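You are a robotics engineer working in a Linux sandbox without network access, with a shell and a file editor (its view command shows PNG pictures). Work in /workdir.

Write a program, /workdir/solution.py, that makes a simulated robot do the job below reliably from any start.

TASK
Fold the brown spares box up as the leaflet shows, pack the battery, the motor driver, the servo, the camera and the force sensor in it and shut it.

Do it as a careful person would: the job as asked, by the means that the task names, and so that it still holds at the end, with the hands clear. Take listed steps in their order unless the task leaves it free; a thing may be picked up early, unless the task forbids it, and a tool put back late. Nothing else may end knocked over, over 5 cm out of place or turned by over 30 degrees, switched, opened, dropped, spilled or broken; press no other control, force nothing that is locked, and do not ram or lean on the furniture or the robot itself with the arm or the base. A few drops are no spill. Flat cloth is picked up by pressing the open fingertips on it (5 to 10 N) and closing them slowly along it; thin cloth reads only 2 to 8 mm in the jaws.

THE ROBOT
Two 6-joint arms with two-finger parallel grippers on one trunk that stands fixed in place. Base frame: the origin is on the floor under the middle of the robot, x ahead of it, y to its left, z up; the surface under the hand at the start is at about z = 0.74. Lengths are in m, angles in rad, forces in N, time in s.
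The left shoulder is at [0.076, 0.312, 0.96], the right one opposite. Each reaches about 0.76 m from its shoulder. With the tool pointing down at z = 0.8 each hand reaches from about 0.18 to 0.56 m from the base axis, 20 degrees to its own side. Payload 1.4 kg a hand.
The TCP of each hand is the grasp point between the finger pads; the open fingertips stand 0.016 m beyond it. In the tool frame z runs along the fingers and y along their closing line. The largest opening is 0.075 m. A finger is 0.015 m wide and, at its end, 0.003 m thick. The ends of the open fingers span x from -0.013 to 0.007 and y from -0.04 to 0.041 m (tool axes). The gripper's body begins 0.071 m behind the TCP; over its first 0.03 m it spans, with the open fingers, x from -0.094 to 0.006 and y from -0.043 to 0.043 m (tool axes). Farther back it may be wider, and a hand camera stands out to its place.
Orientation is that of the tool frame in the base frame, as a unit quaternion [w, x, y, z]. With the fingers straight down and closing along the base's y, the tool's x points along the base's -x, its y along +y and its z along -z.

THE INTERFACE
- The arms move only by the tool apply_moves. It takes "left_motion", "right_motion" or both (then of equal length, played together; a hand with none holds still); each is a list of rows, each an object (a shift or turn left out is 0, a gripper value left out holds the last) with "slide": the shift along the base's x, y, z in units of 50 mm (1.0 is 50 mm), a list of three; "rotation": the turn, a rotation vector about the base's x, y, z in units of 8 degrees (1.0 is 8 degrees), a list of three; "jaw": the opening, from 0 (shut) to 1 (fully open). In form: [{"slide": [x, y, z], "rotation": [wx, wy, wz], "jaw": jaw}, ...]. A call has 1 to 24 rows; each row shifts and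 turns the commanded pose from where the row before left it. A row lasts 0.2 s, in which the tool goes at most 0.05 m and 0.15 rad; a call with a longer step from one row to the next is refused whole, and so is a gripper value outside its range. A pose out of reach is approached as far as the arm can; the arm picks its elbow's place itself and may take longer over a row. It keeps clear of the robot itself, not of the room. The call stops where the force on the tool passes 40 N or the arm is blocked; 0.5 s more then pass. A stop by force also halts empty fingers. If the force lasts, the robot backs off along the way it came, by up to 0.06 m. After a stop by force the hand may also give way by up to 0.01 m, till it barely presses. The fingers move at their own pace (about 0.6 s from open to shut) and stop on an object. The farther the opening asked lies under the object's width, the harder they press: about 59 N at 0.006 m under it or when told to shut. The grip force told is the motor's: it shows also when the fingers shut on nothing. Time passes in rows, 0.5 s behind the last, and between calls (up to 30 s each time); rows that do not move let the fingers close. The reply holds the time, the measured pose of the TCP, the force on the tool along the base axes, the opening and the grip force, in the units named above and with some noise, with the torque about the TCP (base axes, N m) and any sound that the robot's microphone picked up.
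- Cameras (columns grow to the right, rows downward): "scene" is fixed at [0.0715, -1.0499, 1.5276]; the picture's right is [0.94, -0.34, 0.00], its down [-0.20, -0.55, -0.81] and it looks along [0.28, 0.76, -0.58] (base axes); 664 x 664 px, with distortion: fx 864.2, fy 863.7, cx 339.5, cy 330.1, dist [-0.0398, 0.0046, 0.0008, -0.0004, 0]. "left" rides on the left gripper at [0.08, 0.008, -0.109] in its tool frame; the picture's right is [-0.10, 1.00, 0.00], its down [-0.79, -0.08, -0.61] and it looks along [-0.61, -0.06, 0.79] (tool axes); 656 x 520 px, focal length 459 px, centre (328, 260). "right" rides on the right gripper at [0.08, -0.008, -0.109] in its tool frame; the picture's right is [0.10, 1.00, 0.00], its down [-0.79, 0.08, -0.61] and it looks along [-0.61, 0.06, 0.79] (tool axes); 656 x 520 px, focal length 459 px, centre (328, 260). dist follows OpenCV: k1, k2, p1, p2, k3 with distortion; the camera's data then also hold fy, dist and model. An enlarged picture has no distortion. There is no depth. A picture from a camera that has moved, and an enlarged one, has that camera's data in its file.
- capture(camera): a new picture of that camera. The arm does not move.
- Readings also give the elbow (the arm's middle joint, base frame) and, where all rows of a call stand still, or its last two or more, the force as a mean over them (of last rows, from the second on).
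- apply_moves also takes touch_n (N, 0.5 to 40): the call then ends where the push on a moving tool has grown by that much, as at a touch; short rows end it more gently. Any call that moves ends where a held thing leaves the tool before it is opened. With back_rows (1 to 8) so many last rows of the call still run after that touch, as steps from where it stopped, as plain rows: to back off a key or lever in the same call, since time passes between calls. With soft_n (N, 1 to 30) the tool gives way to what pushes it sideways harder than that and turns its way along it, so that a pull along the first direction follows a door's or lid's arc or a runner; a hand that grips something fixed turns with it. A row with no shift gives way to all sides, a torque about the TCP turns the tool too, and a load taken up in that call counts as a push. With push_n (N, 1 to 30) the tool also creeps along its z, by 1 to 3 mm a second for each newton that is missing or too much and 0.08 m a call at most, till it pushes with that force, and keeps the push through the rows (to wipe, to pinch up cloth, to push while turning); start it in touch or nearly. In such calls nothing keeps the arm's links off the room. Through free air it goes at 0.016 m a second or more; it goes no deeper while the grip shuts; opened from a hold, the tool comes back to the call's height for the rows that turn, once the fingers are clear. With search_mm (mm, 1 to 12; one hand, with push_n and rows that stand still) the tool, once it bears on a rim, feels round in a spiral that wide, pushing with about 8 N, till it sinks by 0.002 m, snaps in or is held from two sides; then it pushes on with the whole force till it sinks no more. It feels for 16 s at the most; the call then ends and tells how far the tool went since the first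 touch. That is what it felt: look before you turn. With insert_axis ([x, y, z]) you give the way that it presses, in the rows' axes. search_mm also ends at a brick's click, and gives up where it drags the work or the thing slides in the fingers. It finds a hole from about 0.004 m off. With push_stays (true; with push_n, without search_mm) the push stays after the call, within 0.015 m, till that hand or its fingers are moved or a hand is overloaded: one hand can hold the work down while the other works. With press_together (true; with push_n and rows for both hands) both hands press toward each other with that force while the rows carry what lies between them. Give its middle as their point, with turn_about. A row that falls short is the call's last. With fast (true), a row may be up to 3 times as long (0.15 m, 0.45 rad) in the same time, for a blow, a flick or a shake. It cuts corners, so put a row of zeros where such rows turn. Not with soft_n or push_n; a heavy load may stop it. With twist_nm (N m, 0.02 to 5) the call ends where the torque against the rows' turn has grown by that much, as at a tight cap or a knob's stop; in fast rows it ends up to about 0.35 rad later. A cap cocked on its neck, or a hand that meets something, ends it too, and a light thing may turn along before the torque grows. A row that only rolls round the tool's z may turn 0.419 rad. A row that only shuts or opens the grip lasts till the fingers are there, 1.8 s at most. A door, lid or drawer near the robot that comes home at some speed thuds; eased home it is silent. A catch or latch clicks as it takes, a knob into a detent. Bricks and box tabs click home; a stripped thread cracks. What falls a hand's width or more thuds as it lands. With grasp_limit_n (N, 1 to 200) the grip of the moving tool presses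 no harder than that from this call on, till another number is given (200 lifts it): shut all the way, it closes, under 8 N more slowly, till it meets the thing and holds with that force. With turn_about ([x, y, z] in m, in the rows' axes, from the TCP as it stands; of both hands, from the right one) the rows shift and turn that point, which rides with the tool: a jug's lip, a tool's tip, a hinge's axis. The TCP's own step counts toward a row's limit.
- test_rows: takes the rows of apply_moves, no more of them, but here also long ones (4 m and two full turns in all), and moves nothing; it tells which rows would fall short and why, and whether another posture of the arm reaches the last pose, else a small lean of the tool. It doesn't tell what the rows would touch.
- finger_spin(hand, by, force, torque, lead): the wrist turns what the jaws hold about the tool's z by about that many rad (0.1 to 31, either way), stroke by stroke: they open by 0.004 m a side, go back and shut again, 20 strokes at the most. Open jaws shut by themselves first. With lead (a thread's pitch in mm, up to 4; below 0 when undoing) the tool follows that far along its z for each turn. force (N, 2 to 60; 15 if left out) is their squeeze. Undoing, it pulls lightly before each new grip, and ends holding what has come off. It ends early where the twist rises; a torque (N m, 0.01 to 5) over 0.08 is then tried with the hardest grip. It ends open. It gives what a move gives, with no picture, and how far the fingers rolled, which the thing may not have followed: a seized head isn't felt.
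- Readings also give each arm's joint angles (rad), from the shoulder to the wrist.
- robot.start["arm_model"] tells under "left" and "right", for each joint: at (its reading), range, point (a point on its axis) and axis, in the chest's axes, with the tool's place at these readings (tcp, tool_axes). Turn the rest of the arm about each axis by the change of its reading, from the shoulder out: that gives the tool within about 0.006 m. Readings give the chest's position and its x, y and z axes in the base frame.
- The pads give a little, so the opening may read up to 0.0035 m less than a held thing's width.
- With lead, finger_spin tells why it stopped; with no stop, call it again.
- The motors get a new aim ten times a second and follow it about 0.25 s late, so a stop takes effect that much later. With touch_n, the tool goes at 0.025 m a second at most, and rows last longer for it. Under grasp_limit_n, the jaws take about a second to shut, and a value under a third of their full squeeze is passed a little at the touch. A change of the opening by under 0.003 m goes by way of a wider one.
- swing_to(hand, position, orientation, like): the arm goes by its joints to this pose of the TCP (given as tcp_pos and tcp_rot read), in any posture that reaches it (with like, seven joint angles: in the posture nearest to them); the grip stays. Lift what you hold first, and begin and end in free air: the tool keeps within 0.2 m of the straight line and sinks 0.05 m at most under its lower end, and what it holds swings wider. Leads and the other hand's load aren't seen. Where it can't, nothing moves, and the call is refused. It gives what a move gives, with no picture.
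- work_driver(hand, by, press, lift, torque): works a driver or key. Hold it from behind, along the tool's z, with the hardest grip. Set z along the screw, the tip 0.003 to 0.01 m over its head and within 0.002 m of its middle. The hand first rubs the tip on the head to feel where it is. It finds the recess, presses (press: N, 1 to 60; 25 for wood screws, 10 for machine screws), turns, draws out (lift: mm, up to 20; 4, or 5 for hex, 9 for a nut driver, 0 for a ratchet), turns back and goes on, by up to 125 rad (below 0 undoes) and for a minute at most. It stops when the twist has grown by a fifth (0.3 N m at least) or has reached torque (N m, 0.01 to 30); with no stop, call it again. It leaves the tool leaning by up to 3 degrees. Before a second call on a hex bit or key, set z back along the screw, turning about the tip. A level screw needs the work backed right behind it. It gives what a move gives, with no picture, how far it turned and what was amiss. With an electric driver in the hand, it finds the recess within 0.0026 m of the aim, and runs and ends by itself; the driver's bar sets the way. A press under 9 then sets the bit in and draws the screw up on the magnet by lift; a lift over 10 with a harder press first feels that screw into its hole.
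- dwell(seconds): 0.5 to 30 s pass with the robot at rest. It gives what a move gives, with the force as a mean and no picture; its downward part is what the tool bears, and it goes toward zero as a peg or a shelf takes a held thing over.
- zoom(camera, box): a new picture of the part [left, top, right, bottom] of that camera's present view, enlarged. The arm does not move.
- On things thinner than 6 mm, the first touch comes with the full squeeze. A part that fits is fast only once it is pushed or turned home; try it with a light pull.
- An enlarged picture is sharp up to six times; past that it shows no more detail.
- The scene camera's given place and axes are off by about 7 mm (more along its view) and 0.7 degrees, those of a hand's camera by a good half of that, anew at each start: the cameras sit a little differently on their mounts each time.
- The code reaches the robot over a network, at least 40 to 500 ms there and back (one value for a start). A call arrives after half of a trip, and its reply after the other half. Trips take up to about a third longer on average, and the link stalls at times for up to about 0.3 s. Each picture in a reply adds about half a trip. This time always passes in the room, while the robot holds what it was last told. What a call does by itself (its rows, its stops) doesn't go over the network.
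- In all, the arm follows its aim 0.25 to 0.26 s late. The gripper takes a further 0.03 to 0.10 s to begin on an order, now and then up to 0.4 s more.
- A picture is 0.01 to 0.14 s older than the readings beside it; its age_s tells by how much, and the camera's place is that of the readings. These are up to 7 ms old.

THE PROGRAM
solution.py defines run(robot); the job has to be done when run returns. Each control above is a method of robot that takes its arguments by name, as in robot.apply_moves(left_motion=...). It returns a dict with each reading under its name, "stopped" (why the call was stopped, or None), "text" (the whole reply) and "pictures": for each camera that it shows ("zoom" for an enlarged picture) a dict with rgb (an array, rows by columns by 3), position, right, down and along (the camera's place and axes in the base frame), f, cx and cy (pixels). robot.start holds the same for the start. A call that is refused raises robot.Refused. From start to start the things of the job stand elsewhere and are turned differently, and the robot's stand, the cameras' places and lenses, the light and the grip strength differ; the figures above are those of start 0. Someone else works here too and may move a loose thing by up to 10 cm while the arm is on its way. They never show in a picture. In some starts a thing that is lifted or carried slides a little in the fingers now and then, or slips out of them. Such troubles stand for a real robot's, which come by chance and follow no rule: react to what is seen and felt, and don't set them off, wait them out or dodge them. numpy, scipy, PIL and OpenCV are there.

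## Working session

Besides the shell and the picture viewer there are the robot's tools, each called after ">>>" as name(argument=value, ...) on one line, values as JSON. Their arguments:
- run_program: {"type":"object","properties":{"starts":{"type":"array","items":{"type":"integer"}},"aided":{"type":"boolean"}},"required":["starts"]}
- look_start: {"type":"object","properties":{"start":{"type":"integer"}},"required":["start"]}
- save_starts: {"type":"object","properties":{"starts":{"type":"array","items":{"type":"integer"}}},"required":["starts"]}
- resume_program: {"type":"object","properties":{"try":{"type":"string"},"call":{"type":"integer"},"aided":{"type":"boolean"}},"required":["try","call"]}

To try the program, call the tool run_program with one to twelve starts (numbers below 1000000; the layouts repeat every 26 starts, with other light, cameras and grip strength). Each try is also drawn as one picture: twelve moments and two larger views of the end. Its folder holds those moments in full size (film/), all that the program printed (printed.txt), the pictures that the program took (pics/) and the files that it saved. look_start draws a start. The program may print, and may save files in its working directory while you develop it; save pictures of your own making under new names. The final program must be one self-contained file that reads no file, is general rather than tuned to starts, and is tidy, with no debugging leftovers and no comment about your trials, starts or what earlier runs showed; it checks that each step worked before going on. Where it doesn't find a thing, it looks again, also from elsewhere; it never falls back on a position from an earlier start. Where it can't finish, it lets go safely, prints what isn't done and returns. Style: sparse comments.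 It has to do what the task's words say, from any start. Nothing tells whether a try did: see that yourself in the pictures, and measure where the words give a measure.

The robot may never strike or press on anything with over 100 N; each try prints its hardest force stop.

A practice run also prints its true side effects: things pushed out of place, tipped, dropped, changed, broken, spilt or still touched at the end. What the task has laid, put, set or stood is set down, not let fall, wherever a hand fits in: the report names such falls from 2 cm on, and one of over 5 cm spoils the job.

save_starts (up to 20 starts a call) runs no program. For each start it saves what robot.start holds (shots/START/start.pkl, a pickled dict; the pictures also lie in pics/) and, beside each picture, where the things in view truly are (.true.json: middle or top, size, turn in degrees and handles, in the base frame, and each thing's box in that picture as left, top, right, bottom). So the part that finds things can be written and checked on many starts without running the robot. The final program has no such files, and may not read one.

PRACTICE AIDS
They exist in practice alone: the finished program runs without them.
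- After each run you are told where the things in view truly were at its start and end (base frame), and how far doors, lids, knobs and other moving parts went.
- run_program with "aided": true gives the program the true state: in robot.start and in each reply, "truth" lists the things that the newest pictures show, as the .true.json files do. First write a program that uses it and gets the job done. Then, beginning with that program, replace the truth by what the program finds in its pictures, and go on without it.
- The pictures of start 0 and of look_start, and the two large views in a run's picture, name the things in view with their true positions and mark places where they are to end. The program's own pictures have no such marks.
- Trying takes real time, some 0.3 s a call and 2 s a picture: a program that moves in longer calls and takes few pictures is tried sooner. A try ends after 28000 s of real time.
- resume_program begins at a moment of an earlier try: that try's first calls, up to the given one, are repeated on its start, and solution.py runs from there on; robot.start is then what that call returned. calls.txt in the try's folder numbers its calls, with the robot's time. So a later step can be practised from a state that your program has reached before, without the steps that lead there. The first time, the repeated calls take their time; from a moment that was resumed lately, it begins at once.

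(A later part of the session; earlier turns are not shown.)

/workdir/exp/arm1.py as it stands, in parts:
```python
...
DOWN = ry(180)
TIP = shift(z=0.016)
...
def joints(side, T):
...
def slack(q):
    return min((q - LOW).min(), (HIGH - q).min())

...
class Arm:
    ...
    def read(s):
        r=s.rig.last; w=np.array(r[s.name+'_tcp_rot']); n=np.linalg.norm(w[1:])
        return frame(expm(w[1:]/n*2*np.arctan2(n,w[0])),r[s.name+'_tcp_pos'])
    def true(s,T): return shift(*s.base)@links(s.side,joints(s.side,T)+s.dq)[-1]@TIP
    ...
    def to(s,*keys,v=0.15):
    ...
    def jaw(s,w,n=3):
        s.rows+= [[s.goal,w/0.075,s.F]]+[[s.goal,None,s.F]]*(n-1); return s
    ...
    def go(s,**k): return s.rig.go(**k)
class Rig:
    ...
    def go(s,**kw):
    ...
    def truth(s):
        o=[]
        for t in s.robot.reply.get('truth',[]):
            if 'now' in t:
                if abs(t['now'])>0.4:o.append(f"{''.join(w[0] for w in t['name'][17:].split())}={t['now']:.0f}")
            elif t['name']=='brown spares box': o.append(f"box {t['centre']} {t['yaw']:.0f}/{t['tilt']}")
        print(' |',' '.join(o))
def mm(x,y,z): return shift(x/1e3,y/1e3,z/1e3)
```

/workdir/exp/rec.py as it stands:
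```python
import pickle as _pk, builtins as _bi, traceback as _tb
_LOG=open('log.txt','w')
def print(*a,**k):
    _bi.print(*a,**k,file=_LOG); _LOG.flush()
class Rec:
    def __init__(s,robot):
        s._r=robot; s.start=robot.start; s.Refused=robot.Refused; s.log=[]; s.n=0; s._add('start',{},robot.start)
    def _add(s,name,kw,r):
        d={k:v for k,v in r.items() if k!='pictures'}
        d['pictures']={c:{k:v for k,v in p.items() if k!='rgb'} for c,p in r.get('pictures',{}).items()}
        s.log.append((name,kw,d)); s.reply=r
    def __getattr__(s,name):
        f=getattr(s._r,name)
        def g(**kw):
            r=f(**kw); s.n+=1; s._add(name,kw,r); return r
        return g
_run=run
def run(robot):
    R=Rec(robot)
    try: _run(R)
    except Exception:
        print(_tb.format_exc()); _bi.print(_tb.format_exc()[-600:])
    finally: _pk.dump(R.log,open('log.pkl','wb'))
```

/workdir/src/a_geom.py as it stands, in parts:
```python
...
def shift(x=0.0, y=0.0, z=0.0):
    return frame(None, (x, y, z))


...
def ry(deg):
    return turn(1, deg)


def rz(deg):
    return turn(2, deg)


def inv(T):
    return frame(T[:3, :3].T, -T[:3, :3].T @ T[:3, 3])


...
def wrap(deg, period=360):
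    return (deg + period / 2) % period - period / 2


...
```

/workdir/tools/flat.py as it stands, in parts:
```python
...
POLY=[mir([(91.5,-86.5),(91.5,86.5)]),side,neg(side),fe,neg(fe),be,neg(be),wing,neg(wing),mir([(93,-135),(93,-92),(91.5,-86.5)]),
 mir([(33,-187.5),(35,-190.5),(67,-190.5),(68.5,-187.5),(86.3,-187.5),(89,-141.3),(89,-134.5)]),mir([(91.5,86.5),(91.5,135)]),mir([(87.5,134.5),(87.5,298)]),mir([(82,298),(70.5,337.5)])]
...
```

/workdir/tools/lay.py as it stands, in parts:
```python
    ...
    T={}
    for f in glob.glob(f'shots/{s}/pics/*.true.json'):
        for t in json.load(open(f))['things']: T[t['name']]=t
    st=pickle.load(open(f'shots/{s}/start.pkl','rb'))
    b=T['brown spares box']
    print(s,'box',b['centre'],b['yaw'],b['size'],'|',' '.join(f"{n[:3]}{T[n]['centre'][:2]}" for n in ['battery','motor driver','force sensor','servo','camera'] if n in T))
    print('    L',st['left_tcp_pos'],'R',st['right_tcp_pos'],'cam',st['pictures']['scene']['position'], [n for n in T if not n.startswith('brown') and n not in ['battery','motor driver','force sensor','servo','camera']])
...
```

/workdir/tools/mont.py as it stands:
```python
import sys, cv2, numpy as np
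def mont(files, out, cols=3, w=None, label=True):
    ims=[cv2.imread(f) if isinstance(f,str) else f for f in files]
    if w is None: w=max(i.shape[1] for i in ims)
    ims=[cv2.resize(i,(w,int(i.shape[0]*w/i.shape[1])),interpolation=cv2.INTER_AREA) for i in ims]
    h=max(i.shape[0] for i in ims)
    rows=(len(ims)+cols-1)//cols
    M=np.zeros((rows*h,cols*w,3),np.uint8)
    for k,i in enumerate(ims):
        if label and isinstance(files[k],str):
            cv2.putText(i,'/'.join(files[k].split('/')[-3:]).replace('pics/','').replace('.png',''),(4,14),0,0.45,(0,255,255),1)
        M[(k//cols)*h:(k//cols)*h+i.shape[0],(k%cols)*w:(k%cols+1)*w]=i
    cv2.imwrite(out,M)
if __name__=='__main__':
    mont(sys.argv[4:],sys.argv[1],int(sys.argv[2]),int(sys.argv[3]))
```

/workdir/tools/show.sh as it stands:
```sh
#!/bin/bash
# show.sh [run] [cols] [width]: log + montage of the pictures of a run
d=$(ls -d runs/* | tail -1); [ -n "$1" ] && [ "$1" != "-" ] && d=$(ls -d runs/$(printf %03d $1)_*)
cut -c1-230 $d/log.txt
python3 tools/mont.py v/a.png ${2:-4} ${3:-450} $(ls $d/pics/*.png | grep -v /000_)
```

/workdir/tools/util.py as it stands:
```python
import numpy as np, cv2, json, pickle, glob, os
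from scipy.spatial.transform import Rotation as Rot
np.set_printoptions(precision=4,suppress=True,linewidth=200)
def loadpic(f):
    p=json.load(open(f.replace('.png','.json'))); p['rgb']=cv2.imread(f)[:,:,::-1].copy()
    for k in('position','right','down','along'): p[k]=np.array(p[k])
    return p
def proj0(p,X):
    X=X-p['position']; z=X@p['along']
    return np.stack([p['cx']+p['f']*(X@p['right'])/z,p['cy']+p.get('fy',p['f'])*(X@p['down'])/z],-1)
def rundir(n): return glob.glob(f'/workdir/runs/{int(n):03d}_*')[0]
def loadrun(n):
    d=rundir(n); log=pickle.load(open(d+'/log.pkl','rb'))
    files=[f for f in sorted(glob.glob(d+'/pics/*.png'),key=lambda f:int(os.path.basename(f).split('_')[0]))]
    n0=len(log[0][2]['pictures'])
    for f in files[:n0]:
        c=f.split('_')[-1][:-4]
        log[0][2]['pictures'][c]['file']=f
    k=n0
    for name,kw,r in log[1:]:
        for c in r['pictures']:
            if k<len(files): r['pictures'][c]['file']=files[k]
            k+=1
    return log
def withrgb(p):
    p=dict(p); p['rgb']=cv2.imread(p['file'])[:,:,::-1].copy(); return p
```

```bash
cd /workdir && tools/show.sh - 5 360
```

```text
Traceback (most recent call last):
  File "solution.py", line 230, in run
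    try: _run(R)
         ~~~~^^^
  File "solution.py", line 199, in run
    R.jaw(0.075,1).to(P(-2,80)).go(grasp_limit_n=200)
    ~~~~~~~~~~~~~~~~~~~~~~~~~~~~~~^^^^^^^^^^^^^^^^^^^
  File "solution.py", line 156, in go
    def go(s,**k): return s.rig.go(**k)
                          ~~~~~~~~^^^^^
  File "solution.py", line 168, in go
    C=a.order(T,F); r={'slide':((C[:3,3]-a.sent[:3,3])/0.05).tolist(),'rotation':(logm(C[:3,:3]@a.sent[:3,:3].T)/np.radians(8)).tolist()}
  File "solution.py", line 140, in order
    if slack(q)<0: raise Failed(f'{s.name} reach {q}')
                   ^^^^^^^^^^^^^^^^^^^^^^^^^^^^^^^^^^^
<run_path>.Failed: right reach [ 27.1861  74.3041 -11.1594 120.7525  -0.9074 -46.1828]
Traceback (most recent call last):
  File "/workdir/tools/mont.py", line 15, in <module>
    mont(sys.argv[4:],sys.argv[1],int(sys.argv[2]),int(sys.argv[3]))
    ~~~~^^^^^^^^^^^^^^^^^^^^^^^^^^^^^^^^^^^^^^^^^^^^^^^^^^^^^^^^^^^^
  File "/workdir/tools/mont.py", line 6, in mont
    h=max(i.shape[0] for i in ims)
ValueError: max() iterable argument is empty
```

```bash
cd /workdir && cat > tools/top.py <<'E'
import sys; sys.path.insert(0,'tools')
from flat import *
ims=[]
S=420
def px(x,y): return (int((0.6-y)*S),int((0.9-x)*S))
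for s in map(int,sys.argv[1:]):
    st=pickle.load(open(f'shots/{s}/start.pkl','rb'));T={}
    for f in glob.glob(f'shots/{s}/pics/*.true.json'):
        for t in json.load(open(f))['things']: T[t['name']]=t
    v,u=np.mgrid[:int(.85*S),:int(1.15*S)]
    X=np.stack([0.9-v/S,0.6-u/S,0*u+0.74],-1)
    p=st['pictures']['scene'];p={k:np.array(x) for k,x in p.items()}
    uv=proj0(p,X).astype(np.float32); im=cv2.remap(p['rgb'][:,:,::-1].copy(),uv[...,0],uv[...,1],1)
    b=T['brown spares box'];a=np.radians(b['yaw']);R=np.array([[np.cos(a),-np.sin(a)],[np.sin(a),np.cos(a)]])
    for P in POLY: cv2.polylines(im,[np.array([px(*(R@q*1e-3+b['centre'][:2])) for q in np.array(P)])],True,(0,0,255))
    for n in ['battery','motor driver','force sensor','servo','camera']:
        if n in T: cv2.circle(im,px(*T[n]['centre'][:2]),12,(0,255,0))
    for x in (0.2,0.4,0.6): cv2.line(im,px(x,1),px(x,-1),(255,200,0))
    cv2.line(im,px(0,0),px(1,0),(255,200,0))
    for y in(.3,-.3):cv2.circle(im,px(.06,y),int(.52*S),(255,0,255))
    cv2.putText(im,str(s),(5,25),0,0.8,(0,255,255),2); ims.append(im)
while len(ims)%4: ims.append(ims[0]*0)
cv2.imwrite('v/a.png',np.vstack([np.hstack(ims[i:i+4]) for i in range(0,len(ims),4)]))
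E
python3 tools/top.py 0 1 2 3 4 5 6 7 8 9 10 11 12
```

```text
(no output)
```

View /workdir/v/a.png

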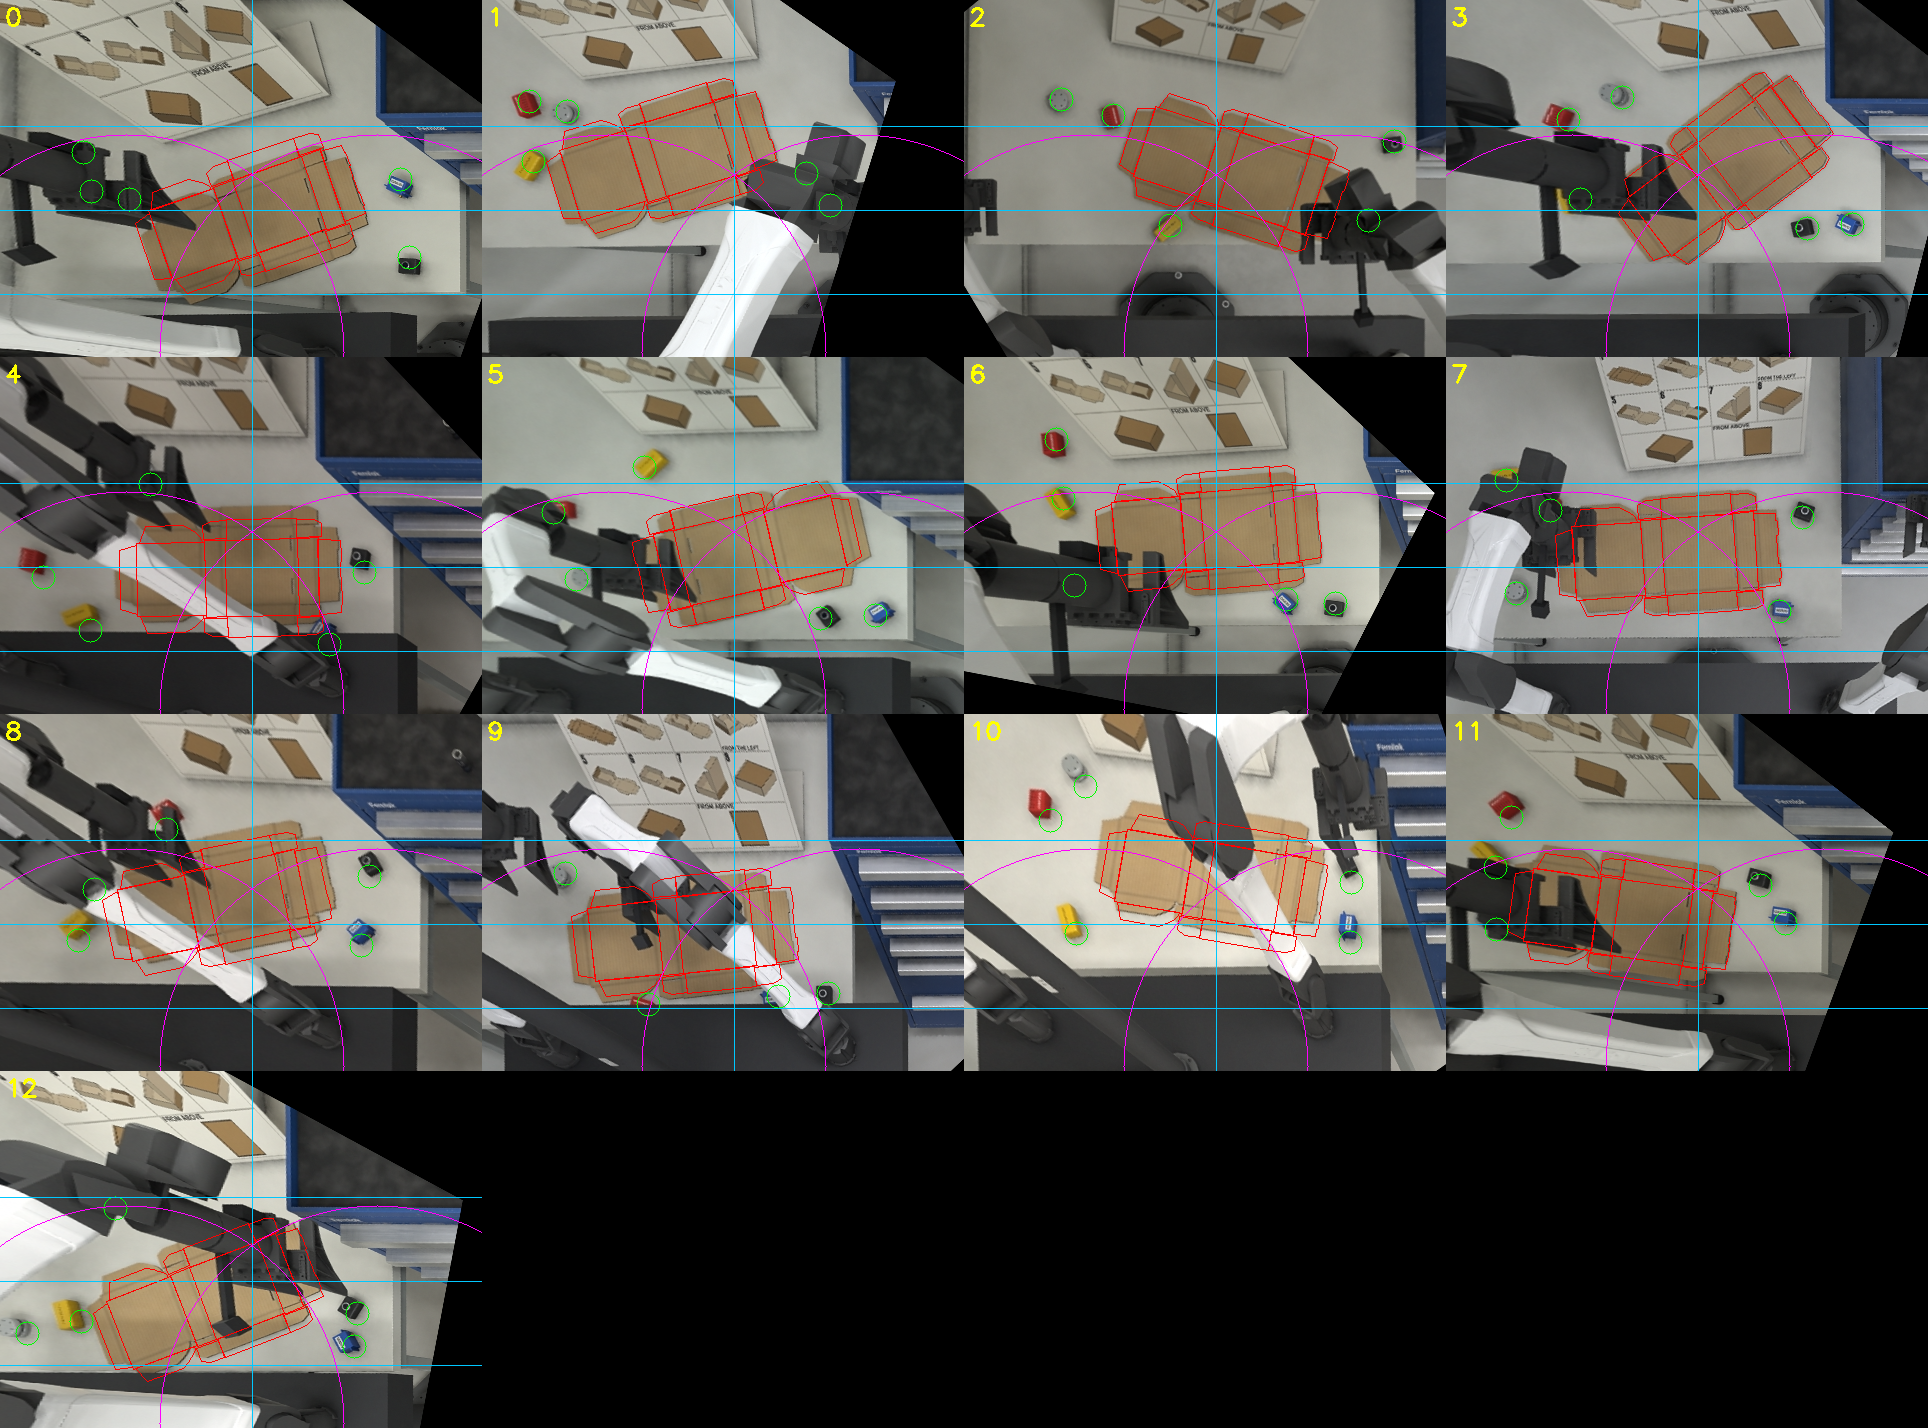

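```bash
cd /workdir && cat > exp/h1.py <<'E'
def tr(robot,n): 
    return [t for t in robot.reply['truth'] if t['name'].endswith(n)][0]
def boxpose(robot):
    b=tr(robot,'spares box'); ys=[]
    for t in robot.reply['truth']:
        if 'axis' in t and t['name'].endswith(('side','wall','lid')):
            ys.append(b['yaw']+wrap(np.degrees(np.arctan2(t['axis'][1],t['axis'][0]))-b['yaw'],90))
    return shift(b['centre'][0],b['centre'][1],0.74)@rz(np.mean(ys) if ys else b['yaw'])
E
cat > exp/e5.py <<'E'
def run(robot):
    g=Rig(robot);L,R=g.left,g.right
    B=g.B=shift(0.4286,-0.003,0.74)@rz(3.65); Rb=B[:3,:3]
    H=B@mm(0,10,3)@DOWN
    R.jaw(0,1).to(mm(0,0,40)@H).to(H,v=0.05).to((H,(0,0,-6)),v=0.1).to((mm(-40,20,0)@H,(0,0,-6)),v=0.03).to(mm(-40,20,0)@H).to(mm(-40,20,130)@H).go()
    robot.capture(camera='right')
    for s in (1,-1):
        B=g.B=boxpose(robot); print(B)
        def P(lean,z,w=0.075,x=70): return B@mm(s*x,-50,z)@ry(-s*lean)@shift(s*w/2)@rz(90)@DOWN
        R.jaw(0.075,1).to(P(-2,80)).go(grasp_limit_n=200)
        robot.capture(camera='right')
        for k in range(2):
            R.to(P(-2,20)).to(P(-2,3),v=0.04).to((P(-2,3),(0,0,-25)),v=0.04).go()
            R.jaw(0,6).go(grasp_limit_n=15)
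            w=g.last['right_grip_width']
            robot.capture(camera='right')
            for lean in (5,12,18,24):
                R.to((P(lean,3,w),(0,0,-25)),v=0.04).go()
            robot.capture(camera='right')
            R.jaw(0.075,3).to(P(24,30),v=0.05).to(P(-2,70)).go()
            robot.capture(camera='right')
E
cat src/a_geom.py exp/arm1.py exp/h1.py exp/e5.py exp/rec.py > solution.py
```

```text
(no output)
```

>>> run_program(starts=[7], aided=true)

```text
start 7: the program ran to its end; ended at 6 s after 1 calls; force stops 0; side effects: none; picture: runs/015_start7/film.png
truly, at the start (base frame, m): brown spares box middle [0.429, -0.003, 0.741], turned 4.0 degrees; battery middle [0.605, 0.455, 0.749], turned 95.0 degrees; brown spares box inside top [0.428, -0.001, 0.743], turned 4.0 degrees; motor driver middle [0.534, 0.351, 0.749], turned -92.0 degrees; servo middle [0.293, -0.195, 0.75], turned -96.0 degrees; camera middle [0.519, -0.249, 0.75], turned -110.0 degrees; force sensor middle [0.336, 0.433, 0.749], turned -4.0 degrees; brown spares box left lid wing middle [0.309, 0.209, 0.741], turned to 0.0 degrees (shut 90.0, open 0.0); brown spares box lid middle [0.415, 0.213, 0.741], turned to 0.0 degrees (shut 90.0, open 0.0); brown spares box left back ear middle [0.306, 0.099, 0.741], turned to 0.0 degrees (shut 90.0, open 0.0); brown spares box lid flap middle [0.408, 0.313, 0.741], turned to 0.0 degrees (shut 90.0, open 0.0); brown spares box back wall middle [0.421, 0.107, 0.741], turned to -0.0 degrees (shut 90.0, open 0.0); brown spares box right lid wing middle [0.52, 0.223, 0.741], turned to 0.0 degrees (shut 90.0, open 0.0); brown spares box left side middle [0.313, -0.011, 0.741], turned to 0.0 degrees (shut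 90.0, open 0.0); brown spares box right back ear middle [0.537, 0.114, 0.741], turned to 0.0 degrees (shut 90.0, open 0.0); top tool chest drawer middle [0.611, -0.7, 0.872], slid to 0.0 (shut 0.0, open 0.375)
truly, at the end (base frame, m): brown spares box middle [0.429, -0.003, 0.741], turned 4.0 degrees; battery middle [0.605, 0.455, 0.749], turned 95.0 degrees; brown spares box inside top [0.428, -0.001, 0.743], turned 4.0 degrees; motor driver middle [0.534, 0.351, 0.749], turned -92.0 degrees; camera middle [0.519, -0.249, 0.75], turned -110.0 degrees; force sensor middle [0.336, 0.433, 0.749], turned -4.0 degrees; brown spares box back wall middle [0.421, 0.107, 0.741], turned to -0.0 degrees (shut 90.0, open 0.0); brown spares box right side middle [0.544, 0.004, 0.741], turned to 0.0 degrees (shut 90.0, open 0.0); brown spares box left side middle [0.313, -0.011, 0.741], turned to 0.0 degrees (shut 90.0, open 0.0); brown spares box front wall middle [0.436, -0.114, 0.741], turned to -0.0 degrees (shut 90.0, open 0.0); brown spares box right back ear middle [0.537, 0.114, 0.741], turned to 0.0 degrees (shut 90.0, open 0.0); brown spares box wall top middle [0.437, -0.141, 0.741], turned to -0.0 degrees (shut 90.0, open 0.0); brown spares box left back ear middle [0.306, 0.099, 0.741], turned to 0.0 degrees (shut 90.0, open 0.0); brown spares box right front ear middle [0.551, -0.108, 0.741], turned to -0.0 degrees (shut 90.0, open 0.0); brown spares box inner wall middle [0.439, -0.168, 0.741], turned to 0.0 degrees (shut 90.0, open 0.0); brown spares box lid middle [0.415, 0.213, 0.741], turned to 0.0 degrees (shut 90.0, open 0.0)
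truly, parts that move: brown spares box left lid wing turns from 90 (shut) to 0 (open) degrees: 0 at the start, 0 to 0 on the way, 0 at the end; brown spares box lid turns from 90 (shut) to 0 (open) degrees: 0 at the start, 0 to 0 on the way, 0 at the end; brown spares box left back ear turns from 90 (shut) to 0 (open) degrees: 0 at the start, 0 to 0 on the way, 0 at the end; brown spares box lid flap turns from 90 (shut) to 0 (open) degrees: 0 at the start, 0 to 0 on the way, 0 at the end; brown spares box back wall turns from 90 (shut) to 0 (open) degrees: -0 at the start, -0 to -0 on the way, -0 at the end; brown spares box right lid wing turns from 90 (shut) to 0 (open) degrees: 0 at the start, 0 to 0 on the way, 0 at the end; brown spares box left side turns from 90 (shut) to 0 (open) degrees: 0 at the start, 0 to 0 on the way, 0 at the end; brown spares box right back ear turns from 90 (shut) to 0 (open) degrees: 0 at the start, 0 to 0 on the way, 0 at the end
~~~~~~~~~~~~~~~~~~~~~~~~~~~~~~~~~~~~~~~~~~~~~~~~~~~~~~~~~~~~~~~~~~~~~~~^^
  File "solution.py", line 156, in go
    def go(s,**k): return s.rig.go(**k)
                          ~~~~~~~~^^^^^
  File "solution.py", line 168, in go
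    C=a.order(T,F); r={'slide':((C[:3,3]-a.sent[:3,3])/0.05).tolist(),'rotation':(logm(C[:3,:3]@a.sent[:3,:3].T)/np.radians(8)).tolist()}
  File "solution.py", line 140, in order
    if slack(q)<0: raise Failed(f'{s.name} reach {q}')
                   ^^^^^^^^^^^^^^^^^^^^^^^^^^^^^^^^^^^
<run_path>.Failed: right reach [40.9934 66.1732 20.8643 96.4925 -0.43   34.9434]
```

```bash
cd /workdir && tools/show.sh - 5 360
```

```text
Traceback (most recent call last):
  File "solution.py", line 241, in run
    try: _run(R)
         ~~~~^^^
  File "solution.py", line 205, in run
    R.jaw(0,1).to(mm(0,0,40)@H).to(H,v=0.05).to((H,(0,0,-6)),v=0.1).to((mm(-40,20,0)@H,(0,0,-6)),v=0.03).to(mm(-40,20,0)@H).to(mm(-40,20,130)@H).go()
    ~~~~~~~~~~~~~~~~~~~~~~~~~~~~~~~~~~~~~~~~~~~~~~~~~~~~~~~~~~~~~~~~~~~~~~~~~~~~~~~~~~~~~~~~~~~~~~~~~~~~~~~~~~~~~~~~~~~~~~~~~~~~~~~~~~~~~~~~~~~~~~~^^
  File "solution.py", line 156, in go
    def go(s,**k): return s.rig.go(**k)
                          ~~~~~~~~^^^^^
  File "solution.py", line 168, in go
    C=a.order(T,F); r={'slide':((C[:3,3]-a.sent[:3,3])/0.05).tolist(),'rotation':(logm(C[:3,:3]@a.sent[:3,:3].T)/np.radians(8)).tolist()}
  File "solution.py", line 140, in order
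    if slack(q)<0: raise Failed(f'{s.name} reach {q}')
                   ^^^^^^^^^^^^^^^^^^^^^^^^^^^^^^^^^^^
<run_path>.Failed: right reach [40.9934 66.1732 20.8643 96.4925 -0.43   34.9434]
Traceback (most recent call last):
  File "/workdir/tools/mont.py", line 15, in <module>
    mont(sys.argv[4:],sys.argv[1],int(sys.argv[2]),int(sys.argv[3]))
    ~~~~^^^^^^^^^^^^^^^^^^^^^^^^^^^^^^^^^^^^^^^^^^^^^^^^^^^^^^^^^^^^
  File "/workdir/tools/mont.py", line 6, in mont
    h=max(i.shape[0] for i in ims)
ValueError: max() iterable argument is empty
```

```bash
cd /workdir && cat > /tmp/t.py <<'E'
exec(open('src/a_geom.py').read()+open('exp/arm1.py').read())
print('max radius of the wrist axis at tip level, q3<=83, q2>=12')
for z in (0,0.03,0.06,0.1,0.15,0.22):
    o=[]
    for lean in (-40,-30,-20,-10,0,10,20,30,45):
        best=0
        for r in np.arange(0.1,0.8,0.005):
            T=shift(0.06+r,-0.3,0.74+z)@ry(-lean)@DOWN@shift(0.044)@inv(TIP)
            q=joints(-1,T)
            if q[3]<=83 and q[2]>=12 and slack(q)>0: best=r
        o.append(f'{lean}:{best:.3f}')
    print(z,*o)
E
python3 /tmp/t.py
cat > tools/dry.py <<'E'
import pickle,sys,numpy as np,os,runpy,tempfile
from scipy.spatial.transform import Rotation as Rot
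class Robot:
    class Refused(Exception): pass
    def __init__(s,n):
        s.start=pickle.load(open('/workdir/runs/013_start7/log.pkl','rb'))[0][2]; s.s=dict(s.start); s.s['text']='t:'; s.s['stopped']=None
    def apply_moves(s,**k):
        for h in('left','right'):
            for r in k.get(h+'_motion',[]):
                assert np.linalg.norm(r['slide'])<=1 and np.linalg.norm(r['rotation'])<=1.07
                w=list(s.s[h+'_tcp_rot']);q=(Rot.from_rotvec(np.radians(8)*np.array(r['rotation']))*Rot.from_quat(w[1:]+w[:1])).as_quat()
                s.s[h+'_tcp_rot']=[q[3],*q[:3]];s.s[h+'_tcp_pos']=np.array(s.s[h+'_tcp_pos'])+0.05*np.array(r['slide'])
        if len(sys.argv)>2:
            for t in s.s['truth']:
                if t['name']=='brown spares box': t['centre']=[float(sys.argv[1]),float(sys.argv[2]),.741]
        return dict(s.s)
    def capture(s,**k): return dict(s.s)
    dwell=zoom=test_rows=capture
os.chdir('/tmp');runpy.run_path('/workdir/solution.py')['run'](Robot(7));os.system('tail -n 14 log.txt | grep -v "~~\\|\\^\\^" | cut -c1-160 | tail -n 9')
E
```

```text
max radius of the wrist axis at tip level, q3<=83, q2>=12
0 -40:0.300 -30:0.365 -20:0.425 -10:0.485 0:0.530 10:0.575 20:0.620 30:0.660 45:0.715
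0.03 -40:0.285 -30:0.350 -20:0.415 -10:0.475 0:0.525 10:0.575 20:0.620 30:0.660 45:0.715
0.06 -40:0.260 -30:0.330 -20:0.400 -10:0.465 0:0.520 10:0.570 20:0.615 30:0.655 45:0.715
0.1 -40:0.215 -30:0.290 -20:0.370 -10:0.445 0:0.510 10:0.560 20:0.605 30:0.650 45:0.710
0.15 -40:0.000 -30:0.200 -20:0.305 -10:0.400 0:0.480 10:0.540 20:0.590 30:0.640 45:0.700
0.22 -40:0.000 -30:0.000 -20:0.000 -10:0.000 0:0.405 10:0.495 20:0.560 30:0.610 45:0.680
```

```bash
cd /workdir && sed -i 's/H=B@mm(0,10,3)@DOWN/H=B@mm(0,0,3)@rx(15)@rz(70)@DOWN/; s/@shift(s\*w\/2)@rz(90)@DOWN/@shift(s*w\/2)@rx(8)@rz(90)@DOWN/' exp/e5.py && cat src/a_geom.py exp/arm1.py exp/h1.py exp/e5.py exp/rec.py > solution.py && python3 tools/dry.py 0.39 0.017
```

```text
    R.jaw(0.075,1).to(P(-2,80)).go(grasp_limit_n=200)
  File "/workdir/solution.py", line 156, in go
    def go(s,**k): return s.rig.go(**k)
  File "/workdir/solution.py", line 168, in go
    C=a.order(T,F); r={'slide':((C[:3,3]-a.sent[:3,3])/0.05).tolist(),'rotation':(logm(C[:3,:3]@a.sent[:3,:3].T)/np.radians(8)).tolist()}
  File "/workdir/solution.py", line 140, in order
    if slack(q)<0: raise Failed(f'{s.name} reach {q}')
<run_path>.Failed: right reach [ 34.4236  75.6282  -9.5303 114.1517  -9.4747 -57.0997]

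~~~~~~~~~~~~~~~~~~~~~^^^^^^^^^^^^^^^^^^^
  File "/workdir/solution.py", line 156, in go
    def go(s,**k): return s.rig.go(**k)
                          ~~~~~~~~^^^^^
  File "/workdir/solution.py", line 168, in go
    C=a.order(T,F); r={'slide':((C[:3,3]-a.sent[:3,3])/0.05).tolist(),'rotation':(logm(C[:3,:3]@a.sent[:3,:3].T)/np.radians(8)).tolist()}
  File "/workdir/solution.py", line 140, in order
    if slack(q)<0: raise Failed(f'{s.name} reach {q}')
                   ^^^^^^^^^^^^^^^^^^^^^^^^^^^^^^^^^^^
<run_path>.Failed: right reach [ 34.4236  75.6282  -9.5303 114.1517  -9.4747 -57.0997]
```

```bash
cd /workdir && sed -i 's/mm(-40,20,/mm(-60,15,/g' exp/e5.py && cat src/a_geom.py exp/arm1.py exp/h1.py exp/e5.py exp/rec.py > solution.py && python3 tools/dry.py 0.372 0.012; sed -i 's/@rx(8)@/@rx(12)@/;s/P(-2,80)/P(-2,60)/;s/P(-2,70)/P(-2,60)/' exp/e5.py && cat src/a_geom.py exp/arm1.py exp/h1.py exp/e5.py exp/rec.py > solution.py && python3 tools/dry.py 0.374 0.012
```

```text
    R.jaw(0.075,1).to(P(-2,80)).go(grasp_limit_n=200)
  File "/workdir/solution.py", line 156, in go
    def go(s,**k): return s.rig.go(**k)
  File "/workdir/solution.py", line 168, in go
    C=a.order(T,F); r={'slide':((C[:3,3]-a.sent[:3,3])/0.05).tolist(),'rotation':(logm(C[:3,:3]@a.sent[:3,:3].T)/np.radians(8)).tolist()}
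  File "/workdir/solution.py", line 140, in order
    if slack(q)<0: raise Failed(f'{s.name} reach {q}')
<run_path>.Failed: right reach [ 34.0327  70.8955  19.5647  90.4629  -8.7358 -60.1689]

~~~~~~~~~~~~~~~~~~~~~^^^^^^^^^^^^^^^^^^^
  File "/workdir/solution.py", line 156, in go
    def go(s,**k): return s.rig.go(**k)
                          ~~~~~~~~^^^^^
  File "/workdir/solution.py", line 168, in go
    C=a.order(T,F); r={'slide':((C[:3,3]-a.sent[:3,3])/0.05).tolist(),'rotation':(logm(C[:3,:3]@a.sent[:3,:3].T)/np.radians(8)).tolist()}
  File "/workdir/solution.py", line 140, in order
    if slack(q)<0: raise Failed(f'{s.name} reach {q}')
                   ^^^^^^^^^^^^^^^^^^^^^^^^^^^^^^^^^^^
<run_path>.Failed: right reach [ 34.0327  70.8955  19.5647  90.4629  -8.7358 -60.1689]

#35 r goal [-104.  -50.   18.] at [-83.2 -47.7  -5.9] F[-0.5, -0.5, -0.1] w74.9 | box [0.374, 0.012, 0.741] 4/0
#37 r goal [-107.  -50.   59.] at [-107.5  -50.    58.7] F[-0.5, -0.5, -0.1] w74.9 | box [0.374, 0.012, 0.741] 4/0
#39 r goal [-107.  -50.    2.] at [-120.6  -61.2  -12.5] F[-0.5, -0.5, -0.1] w74.9 | box [0.374, 0.012, 0.741] 4/0
#40 r goal [-107.  -50.    2.] at [-120.6  -61.2  -12.5] F[-0.5, -0.5, -0.1] w74.9 | box [0.374, 0.012, 0.741] 4/0
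#42 r goal [-107.  -50.    6.] at [-111.4  -57.2   -8.2] F[-0.5, -0.5, -0.1] w74.9 | box [0.374, 0.012, 0.741] 4/0
#43 r goal [-107.  -50.   11.] at [-101.2  -53.3   -5.6] F[-0.5, -0.5, -0.1] w74.9 | box [0.374, 0.012, 0.741] 4/0
#44 r goal [-106.  -50.   15.] at [-92.1 -50.3  -5. ] F[-0.5, -0.5, -0.1] w74.9 | box [0.374, 0.012, 0.741] 4/0
#45 r goal [-104.  -50.   18.] at [-83.2 -47.7  -5.9] F[-0.5, -0.5, -0.1] w74.9 | box [0.374, 0.012, 0.741] 4/0
#47 r goal [-107.  -50.   59.] at [-107.5  -50.    58.7] F[-0.5, -0.5, -0.1] w74.9 | box [0.374, 0.012, 0.741] 4/0
```

>>> run_program(starts=[7], aided=true)

```text
start 7: the program ran to its end; ended at 12 s after 4 calls; force stops 0; side effects: none; picture: runs/016_start7/film.png
truly, at the start (base frame, m): brown spares box middle [0.429, -0.003, 0.741], turned 4.0 degrees; battery middle [0.605, 0.455, 0.749], turned 95.0 degrees; brown spares box inside top [0.428, -0.001, 0.743], turned 4.0 degrees; motor driver middle [0.534, 0.351, 0.749], turned -92.0 degrees; servo middle [0.293, -0.195, 0.75], turned -96.0 degrees; camera middle [0.519, -0.249, 0.75], turned -110.0 degrees; force sensor middle [0.336, 0.433, 0.749], turned -4.0 degrees; brown spares box left lid wing middle [0.309, 0.209, 0.741], turned to 0.0 degrees (shut 90.0, open 0.0); brown spares box lid middle [0.415, 0.213, 0.741], turned to 0.0 degrees (shut 90.0, open 0.0); brown spares box left back ear middle [0.306, 0.099, 0.741], turned to 0.0 degrees (shut 90.0, open 0.0); brown spares box lid flap middle [0.408, 0.313, 0.741], turned to 0.0 degrees (shut 90.0, open 0.0); brown spares box back wall middle [0.421, 0.107, 0.741], turned to -0.0 degrees (shut 90.0, open 0.0); brown spares box right lid wing middle [0.52, 0.223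, 0.741], turned to 0.0 degrees (shut 90.0, open 0.0); brown spares box left side middle [0.313, -0.011, 0.741], turned to 0.0 degrees (shut 90.0, open 0.0); brown spares box right back ear middle [0.537, 0.114, 0.741], turned to 0.0 degrees (shut 90.0, open 0.0); top tool chest drawer middle [0.611, -0.7, 0.872], slid to 0.0 (shut 0.0, open 0.375)
truly, at the end (base frame, m): brown spares box middle [0.395, 0.01, 0.742], turned 2.0 degrees; battery middle [0.605, 0.455, 0.749], turned 95.0 degrees; brown spares box inside top [0.395, 0.012, 0.743], turned 2.0 degrees; motor driver middle [0.534, 0.351, 0.749], turned -92.0 degrees; servo middle [0.293, -0.195, 0.75], turned -96.0 degrees; camera middle [0.519, -0.249, 0.75], turned -110.0 degrees; force sensor middle [0.336, 0.433, 0.749], turned -4.0 degrees; brown spares box left side middle [0.279, 0.006, 0.742], turned to 0.1 degrees (shut 90.0, open 0.0); brown spares box front wall middle [0.399, -0.101, 0.742], turned to 0.2 degrees (shut 90.0, open 0.0); brown spares box back wall middle [0.39, 0.121, 0.742], turned to -0.0 degrees (shut 90.0, open 0.0); brown spares box wall top middle [0.4, -0.128, 0.742], turned to -0.0 degrees (shut 90.0, open 0.0); brown spares box left back ear middle [0.275, 0.116, 0.742], turned to 0.1 degrees (shut 90.0, open 0.0); brown spares box left front ear middle [0.283, -0.107, 0.742], turned to 0.0 degrees (shut 90.0, open 0.0); brown spares box right side middle [0.51, 0.015, 0.742], turned to 0.1 degrees (shut 90.0, open 0.0); brown spares box inner wall middle [0.401, -0.155, 0.742], turned to -0.0 degrees (shut 90.0, open 0.0); brown spares box right back ear middle [0.506, 0.125, 0.742], turned to 0.2 degrees (shut 90.0, open 0.0)
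truly, parts that move: brown spares box left lid wing turns from 90 (shut) to 0 (open) degrees: 0 at the start, 0 to 0 on the way, 0 at the end; brown spares box lid turns from 90 (shut) to 0 (open) degrees: 0 at the start, 0 to 0 on the way, 0 at the end; brown spares box left back ear turns from 90 (shut) to 0 (open) degrees: 0 at the start, 0 to 0.1 on the way, 0.1 at the end; brown spares box lid flap turns from 90 (shut) to 0 (open) degrees: 0 at the start, 0 to 0 on the way, 0 at the end; brown spares box back wall turns from 90 (shut) to 0 (open) degrees: -0 at the start, -0 to -0 on the way, -0 at the end; brown spares box right lid wing turns from 90 (shut) to 0 (open) degrees: 0 at the start, 0 to 0 on the way, 0 at the end; brown spares box left side turns from 90 (shut) to 0 (open) degrees: 0 at the start, 0 to 0.1 on the way, 0.1 at the end; brown spares box right back ear turns from 90 (shut) to 0 (open) degrees: 0 at the start, 0 to 0.2 on the way, 0.2 at the end
_limit_n=200)
    ~~~~~~~~~~~~~~~~~~~~~~~~~~~~~~^^^^^^^^^^^^^^^^^^^
  File "solution.py", line 156, in go
    def go(s,**k): return s.rig.go(**k)
                          ~~~~~~~~^^^^^
  File "solution.py", line 168, in go
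    C=a.order(T,F); r={'slide':((C[:3,3]-a.sent[:3,3])/0.05).tolist(),'rotation':(logm(C[:3,:3]@a.sent[:3,:3].T)/np.radians(8)).tolist()}
  File "solution.py", line 140, in order
    if slack(q)<0: raise Failed(f'{s.name} reach {q}')
                   ^^^^^^^^^^^^^^^^^^^^^^^^^^^^^^^^^^^
<run_path>.Failed: right reach [ 31.1907  78.4729   0.4997 100.3738 -12.0383 -61.8431]
```

```bash
cd /workdir && tools/show.sh - 5 360
```

```text
#3 r goal [-59.  19. 133.] at [-59.   18.2 131.5] F[-0.5, -1.2, -1.7] w0.0 | box [0.395, 0.01, 0.742] 2/0
[[ 0.9992 -0.04    0.      0.395 ]
 [ 0.04    0.9992  0.      0.01  ]
 [ 0.      0.      1.      0.74  ]
 [ 0.      0.      0.      1.    ]]
Traceback (most recent call last):
  File "solution.py", line 241, in run
    try: _run(R)
         ~~~~^^^
  File "solution.py", line 210, in run
    R.jaw(0.075,1).to(P(-2,60)).go(grasp_limit_n=200)
    ~~~~~~~~~~~~~~~~~~~~~~~~~~~~~~^^^^^^^^^^^^^^^^^^^
  File "solution.py", line 156, in go
    def go(s,**k): return s.rig.go(**k)
                          ~~~~~~~~^^^^^
  File "solution.py", line 168, in go
    C=a.order(T,F); r={'slide':((C[:3,3]-a.sent[:3,3])/0.05).tolist(),'rotation':(logm(C[:3,:3]@a.sent[:3,:3].T)/np.radians(8)).tolist()}
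  File "solution.py", line 140, in order
    if slack(q)<0: raise Failed(f'{s.name} reach {q}')
                   ^^^^^^^^^^^^^^^^^^^^^^^^^^^^^^^^^^^
<run_path>.Failed: right reach [ 31.1907  78.4729   0.4997 100.3738 -12.0383 -61.8431]
```

View /workdir/v/a.png

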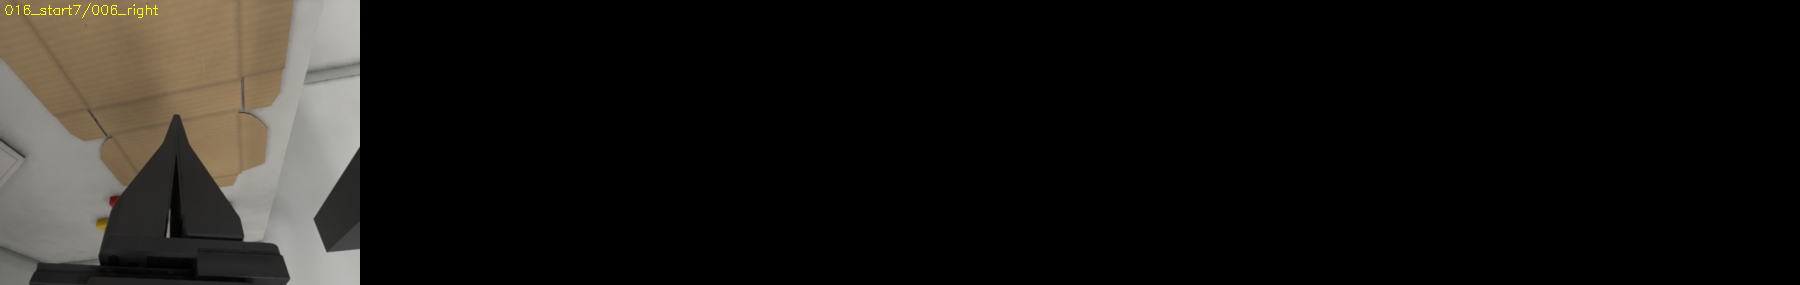

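```bash
cd /workdir && sed -i 's/; _bi.print(_tb.format_exc()\[-600:\])//' exp/rec.py && python3 - <<'E'
s=open('exp/e5.py').read()
s=s.replace("    robot.capture(camera='right')\n    for s in","    R.to(mm(0,0,40)@H).to(H,v=0.05).to((H,(0,0,-6)),v=0.1).go().get('t'); R.to((mm(-30,0,0)@H,(0,0,-6)),v=0.03).go(); R.to((mm(-55,0,0)@H,(0,0,-6)),v=0.03).go(); R.to(mm(-55,0,0)@H).to(mm(-55,0,130)@H).go()\n    robot.capture(camera='right')\n    for s in")
open('exp/e5.py','w').write(s)
E
cat src/a_geom.py exp/arm1.py exp/h1.py exp/e5.py exp/rec.py > solution.py && python3 tools/dry.py 0.374 0.012 | tail -n 2
```

```text
#49 r goal [-104.  -50.   18.] at [-83.2 -47.7  -5.9] F[-0.5, -0.5, -0.1] w74.9 | box [0.374, 0.012, 0.741] 4/0
#51 r goal [-107.  -50.   59.] at [-107.5  -50.    58.7] F[-0.5, -0.5, -0.1] w74.9 | box [0.374, 0.012, 0.741] 4/0
```

>>> run_program(starts=[7], aided=true)

```text
start 7: the program ran to its end; ended at 38 s after 19 calls; force stops 1, the hardest at 40 N; side effects: spares is still touched; picture: runs/017_start7/film.png
truly, at the start (base frame, m): brown spares box middle [0.429, -0.003, 0.741], turned 4.0 degrees; battery middle [0.605, 0.455, 0.749], turned 95.0 degrees; brown spares box inside top [0.428, -0.001, 0.743], turned 4.0 degrees; motor driver middle [0.534, 0.351, 0.749], turned -92.0 degrees; servo middle [0.293, -0.195, 0.75], turned -96.0 degrees; camera middle [0.519, -0.249, 0.75], turned -110.0 degrees; force sensor middle [0.336, 0.433, 0.749], turned -4.0 degrees; brown spares box left lid wing middle [0.309, 0.209, 0.741], turned to 0.0 degrees (shut 90.0, open 0.0); brown spares box lid middle [0.415, 0.213, 0.741], turned to 0.0 degrees (shut 90.0, open 0.0); brown spares box left back ear middle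 [0.306, 0.099, 0.741], turned to 0.0 degrees (shut 90.0, open 0.0); brown spares box lid flap middle [0.408, 0.313, 0.741], turned to 0.0 degrees (shut 90.0, open 0.0); brown spares box back wall middle [0.421, 0.107, 0.741], turned to -0.0 degrees (shut 90.0, open 0.0); brown spares box right lid wing middle [0.52, 0.223, 0.741], turned to 0.0 degrees (shut 90.0, open 0.0); brown spares box left side middle [0.313, -0.011, 0.741], turned to 0.0 degrees (shut 90.0, open 0.0); brown spares box right back ear middle [0.537, 0.114, 0.741], turned to 0.0 degrees (shut 90.0, open 0.0); top tool chest drawer middle [0.611, -0.7, 0.872], slid to 0.0 (shut 0.0, open 0.375)
truly, at the end (base frame, m): brown spares box middle [0.371, 0.013, 0.741], turned 2.0 degrees; battery middle [0.605, 0.455, 0.749], turned 95.0 degrees; brown spares box inside top [0.371, 0.015, 0.743], turned 2.0 degrees; motor driver middle [0.534, 0.351, 0.749], turned -92.0 degrees; servo middle [0.281, -0.198, 0.75], turned -76.0 degrees; camera middle [0.519, -0.249, 0.75], turned -110.0 degrees; force sensor middle [0.336, 0.433, 0.749], turned -4.0 degrees; brown spares box right side middle [0.486, 0.018, 0.747], turned to 13.7 degrees (shut 90.0, open 0.0); brown spares box right front ear middle [0.49, -0.094, 0.747], turned to 0.0 degrees (shut 90.0, open 0.0); brown spares box front wall middle [0.375, -0.097, 0.742], turned to 0.3 degrees (shut 90.0, open 0.0); brown spares box wall top middle [0.377, -0.125, 0.742], turned to 0.1 degrees (shut 90.0, open 0.0); brown spares box inner wall middle [0.378, -0.152, 0.742], turned to 0.0 degrees (shut 90.0, open 0.0); brown spares box right back ear middle [0.481, 0.128, 0.747], turned to 0.2 degrees (shut 90.0, open 0.0); brown spares box back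 wall middle [0.366, 0.124, 0.741], turned to 0.0 degrees (shut 90.0, open 0.0); brown spares box left side middle [0.255, 0.008, 0.742], turned to 0.1 degrees (shut 90.0, open 0.0); brown spares box left front ear middle [0.26, -0.104, 0.742], turned to 0.0 degrees (shut 90.0, open 0.0)
truly, parts that move: brown spares box left lid wing turns from 90 (shut) to 0 (open) degrees: 0 at the start, 0 to 0 on the way, 0 at the end; brown spares box lid turns from 90 (shut) to 0 (open) degrees: 0 at the start, 0 to 0 on the way, 0 at the end; brown spares box left back ear turns from 90 (shut) to 0 (open) degrees: 0 at the start, 0 to 0.2 on the way, 0.2 at the end; brown spares box lid flap turns from 90 (shut) to 0 (open) degrees: 0 at the start, 0 to 0 on the way, 0 at the end; brown spares box back wall turns from 90 (shut) to 0 (open) degrees: -0 at the start, -0 to 0.1 on the way, 0 at the end; brown spares box right lid wing turns from 90 (shut) to 0 (open) degrees: 0 at the start, 0 to 0 on the way, 0 at the end; brown spares box left side turns from 90 (shut) to 0 (open) degrees: 0 at the start, 0 to 0.1 on the way, 0.1 at the end; brown spares box right back ear turns from 90 (shut) to 0 (open) degrees: 0 at the start, 0 to 0.2 on the way, 0.2 at the end
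```

```bash
cd /workdir && tools/show.sh - 5 360
```

```text
#3 r goal [-59.  19. 133.] at [-59.2  18.6 132.1] F[0.3, -0.5, -2.1] w0.0 | box [0.395, 0.01, 0.741] 2/0
#4 r goal [0. 0. 3.] at [-2.   0.1  5. ] F[2.8, 2.6, 11.1] w0.0 | box [0.395, 0.01, 0.741] 2/0
#5 r goal [-30.   2.   3.] at [-9.1  2.4  5.2] F[6.6, -0.2, 8.5] w0.0 | box [0.392, 0.011, 0.741] 2/0
#6 r goal [-55.   4.   3.] at [-29.9   7.2   5.2] F[5.0, 1.2, 8.6] w0.0 | box [0.376, 0.014, 0.741] 2/0
#7 r goal [-55.   4. 133.] at [-56.    2.6 132.1] F[-0.5, -2.2, -0.6] w0.0 | box [0.369, 0.013, 0.741] 2/0
[[ 0.9992 -0.04    0.      0.369 ]
 [ 0.04    0.9992  0.      0.013 ]
 [ 0.      0.      1.      0.74  ]
 [ 0.      0.      0.      1.    ]]
#9 r goal [107. -50.  59.] at [106.  -49.1  61.5] F[3.2, 1.3, -1.0] w74.8 | box [0.369, 0.013, 0.741] 2/0
#11 r goal [107. -50.   2.] at [ 99.8 -52.4  -6.4] F[3.6, 1.4, 29.8] w74.8 | box [0.369, 0.013, 0.741] 2/0
#12 r goal [107. -50.   2.] at [ 99.8 -52.4  -6.4] F[0.2, -1.1, 29.3] w74.1 | box [0.369, 0.013, 0.741] 2/0
#14 r goal [107. -50.   6.] at [100.  -51.1  -1.4] F[2.3, -0.7, 33.4] w73.7 | box [0.369, 0.013, 0.741] 2/0 rs=10
#15 r goal [106. -50.  11.] at [ 95.3 -52.9   1.2] F[2.1, 0.2, 35.0] w72.7 | box [0.369, 0.013, 0.741] 2/0 rs=21
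#16 r goal [105. -50.  14.] at [ 93.7 -54.3   4.1] F[0.6, 0.4, 37.9] w71.1 | box [0.369, 0.013, 0.741] 2/0 rs=31
   !! ['stops so far: 1, the hardest at 40 N', 'stopped in row 1 (right hand): the force on the tool passed its limit at 40 N (the readings are from after the stop); the commanded pose is now the measured one']
#17 r goal [ 99. -51.  17.] at [ 98.6 -51.4  17.3] F[-4.4, -1.7, 11.9] w63.1 | box [0.371, 0.013, 0.741] 2/0 rs=14
Traceback (most recent call last):
  File "solution.py", line 242, in run
    try: _run(R)
         ~~~~^^^
  File "solution.py", line 221, in run
    R.jaw(0.075,3).to(P(24,30),v=0.05).to(P(-2,60)).go()
    ~~~~~~~~~~~~~~~~~~~~~~~~~~~~~~~~~~~~~~~~~~~~~~~~~~^^
  File "solution.py", line 156, in go
    def go(s,**k): return s.rig.go(**k)
                          ~~~~~~~~^^^^^
  File "solution.py", line 172, in go
    r=s.robot.apply_moves(**m,**kw); s.last.update(r)
  File "solution.py", line 237, in g
    r=f(**kw); s.n+=1; s._add(name,kw,r); return r
Refused: row 1 steps farther than a row can; nothing moved
```

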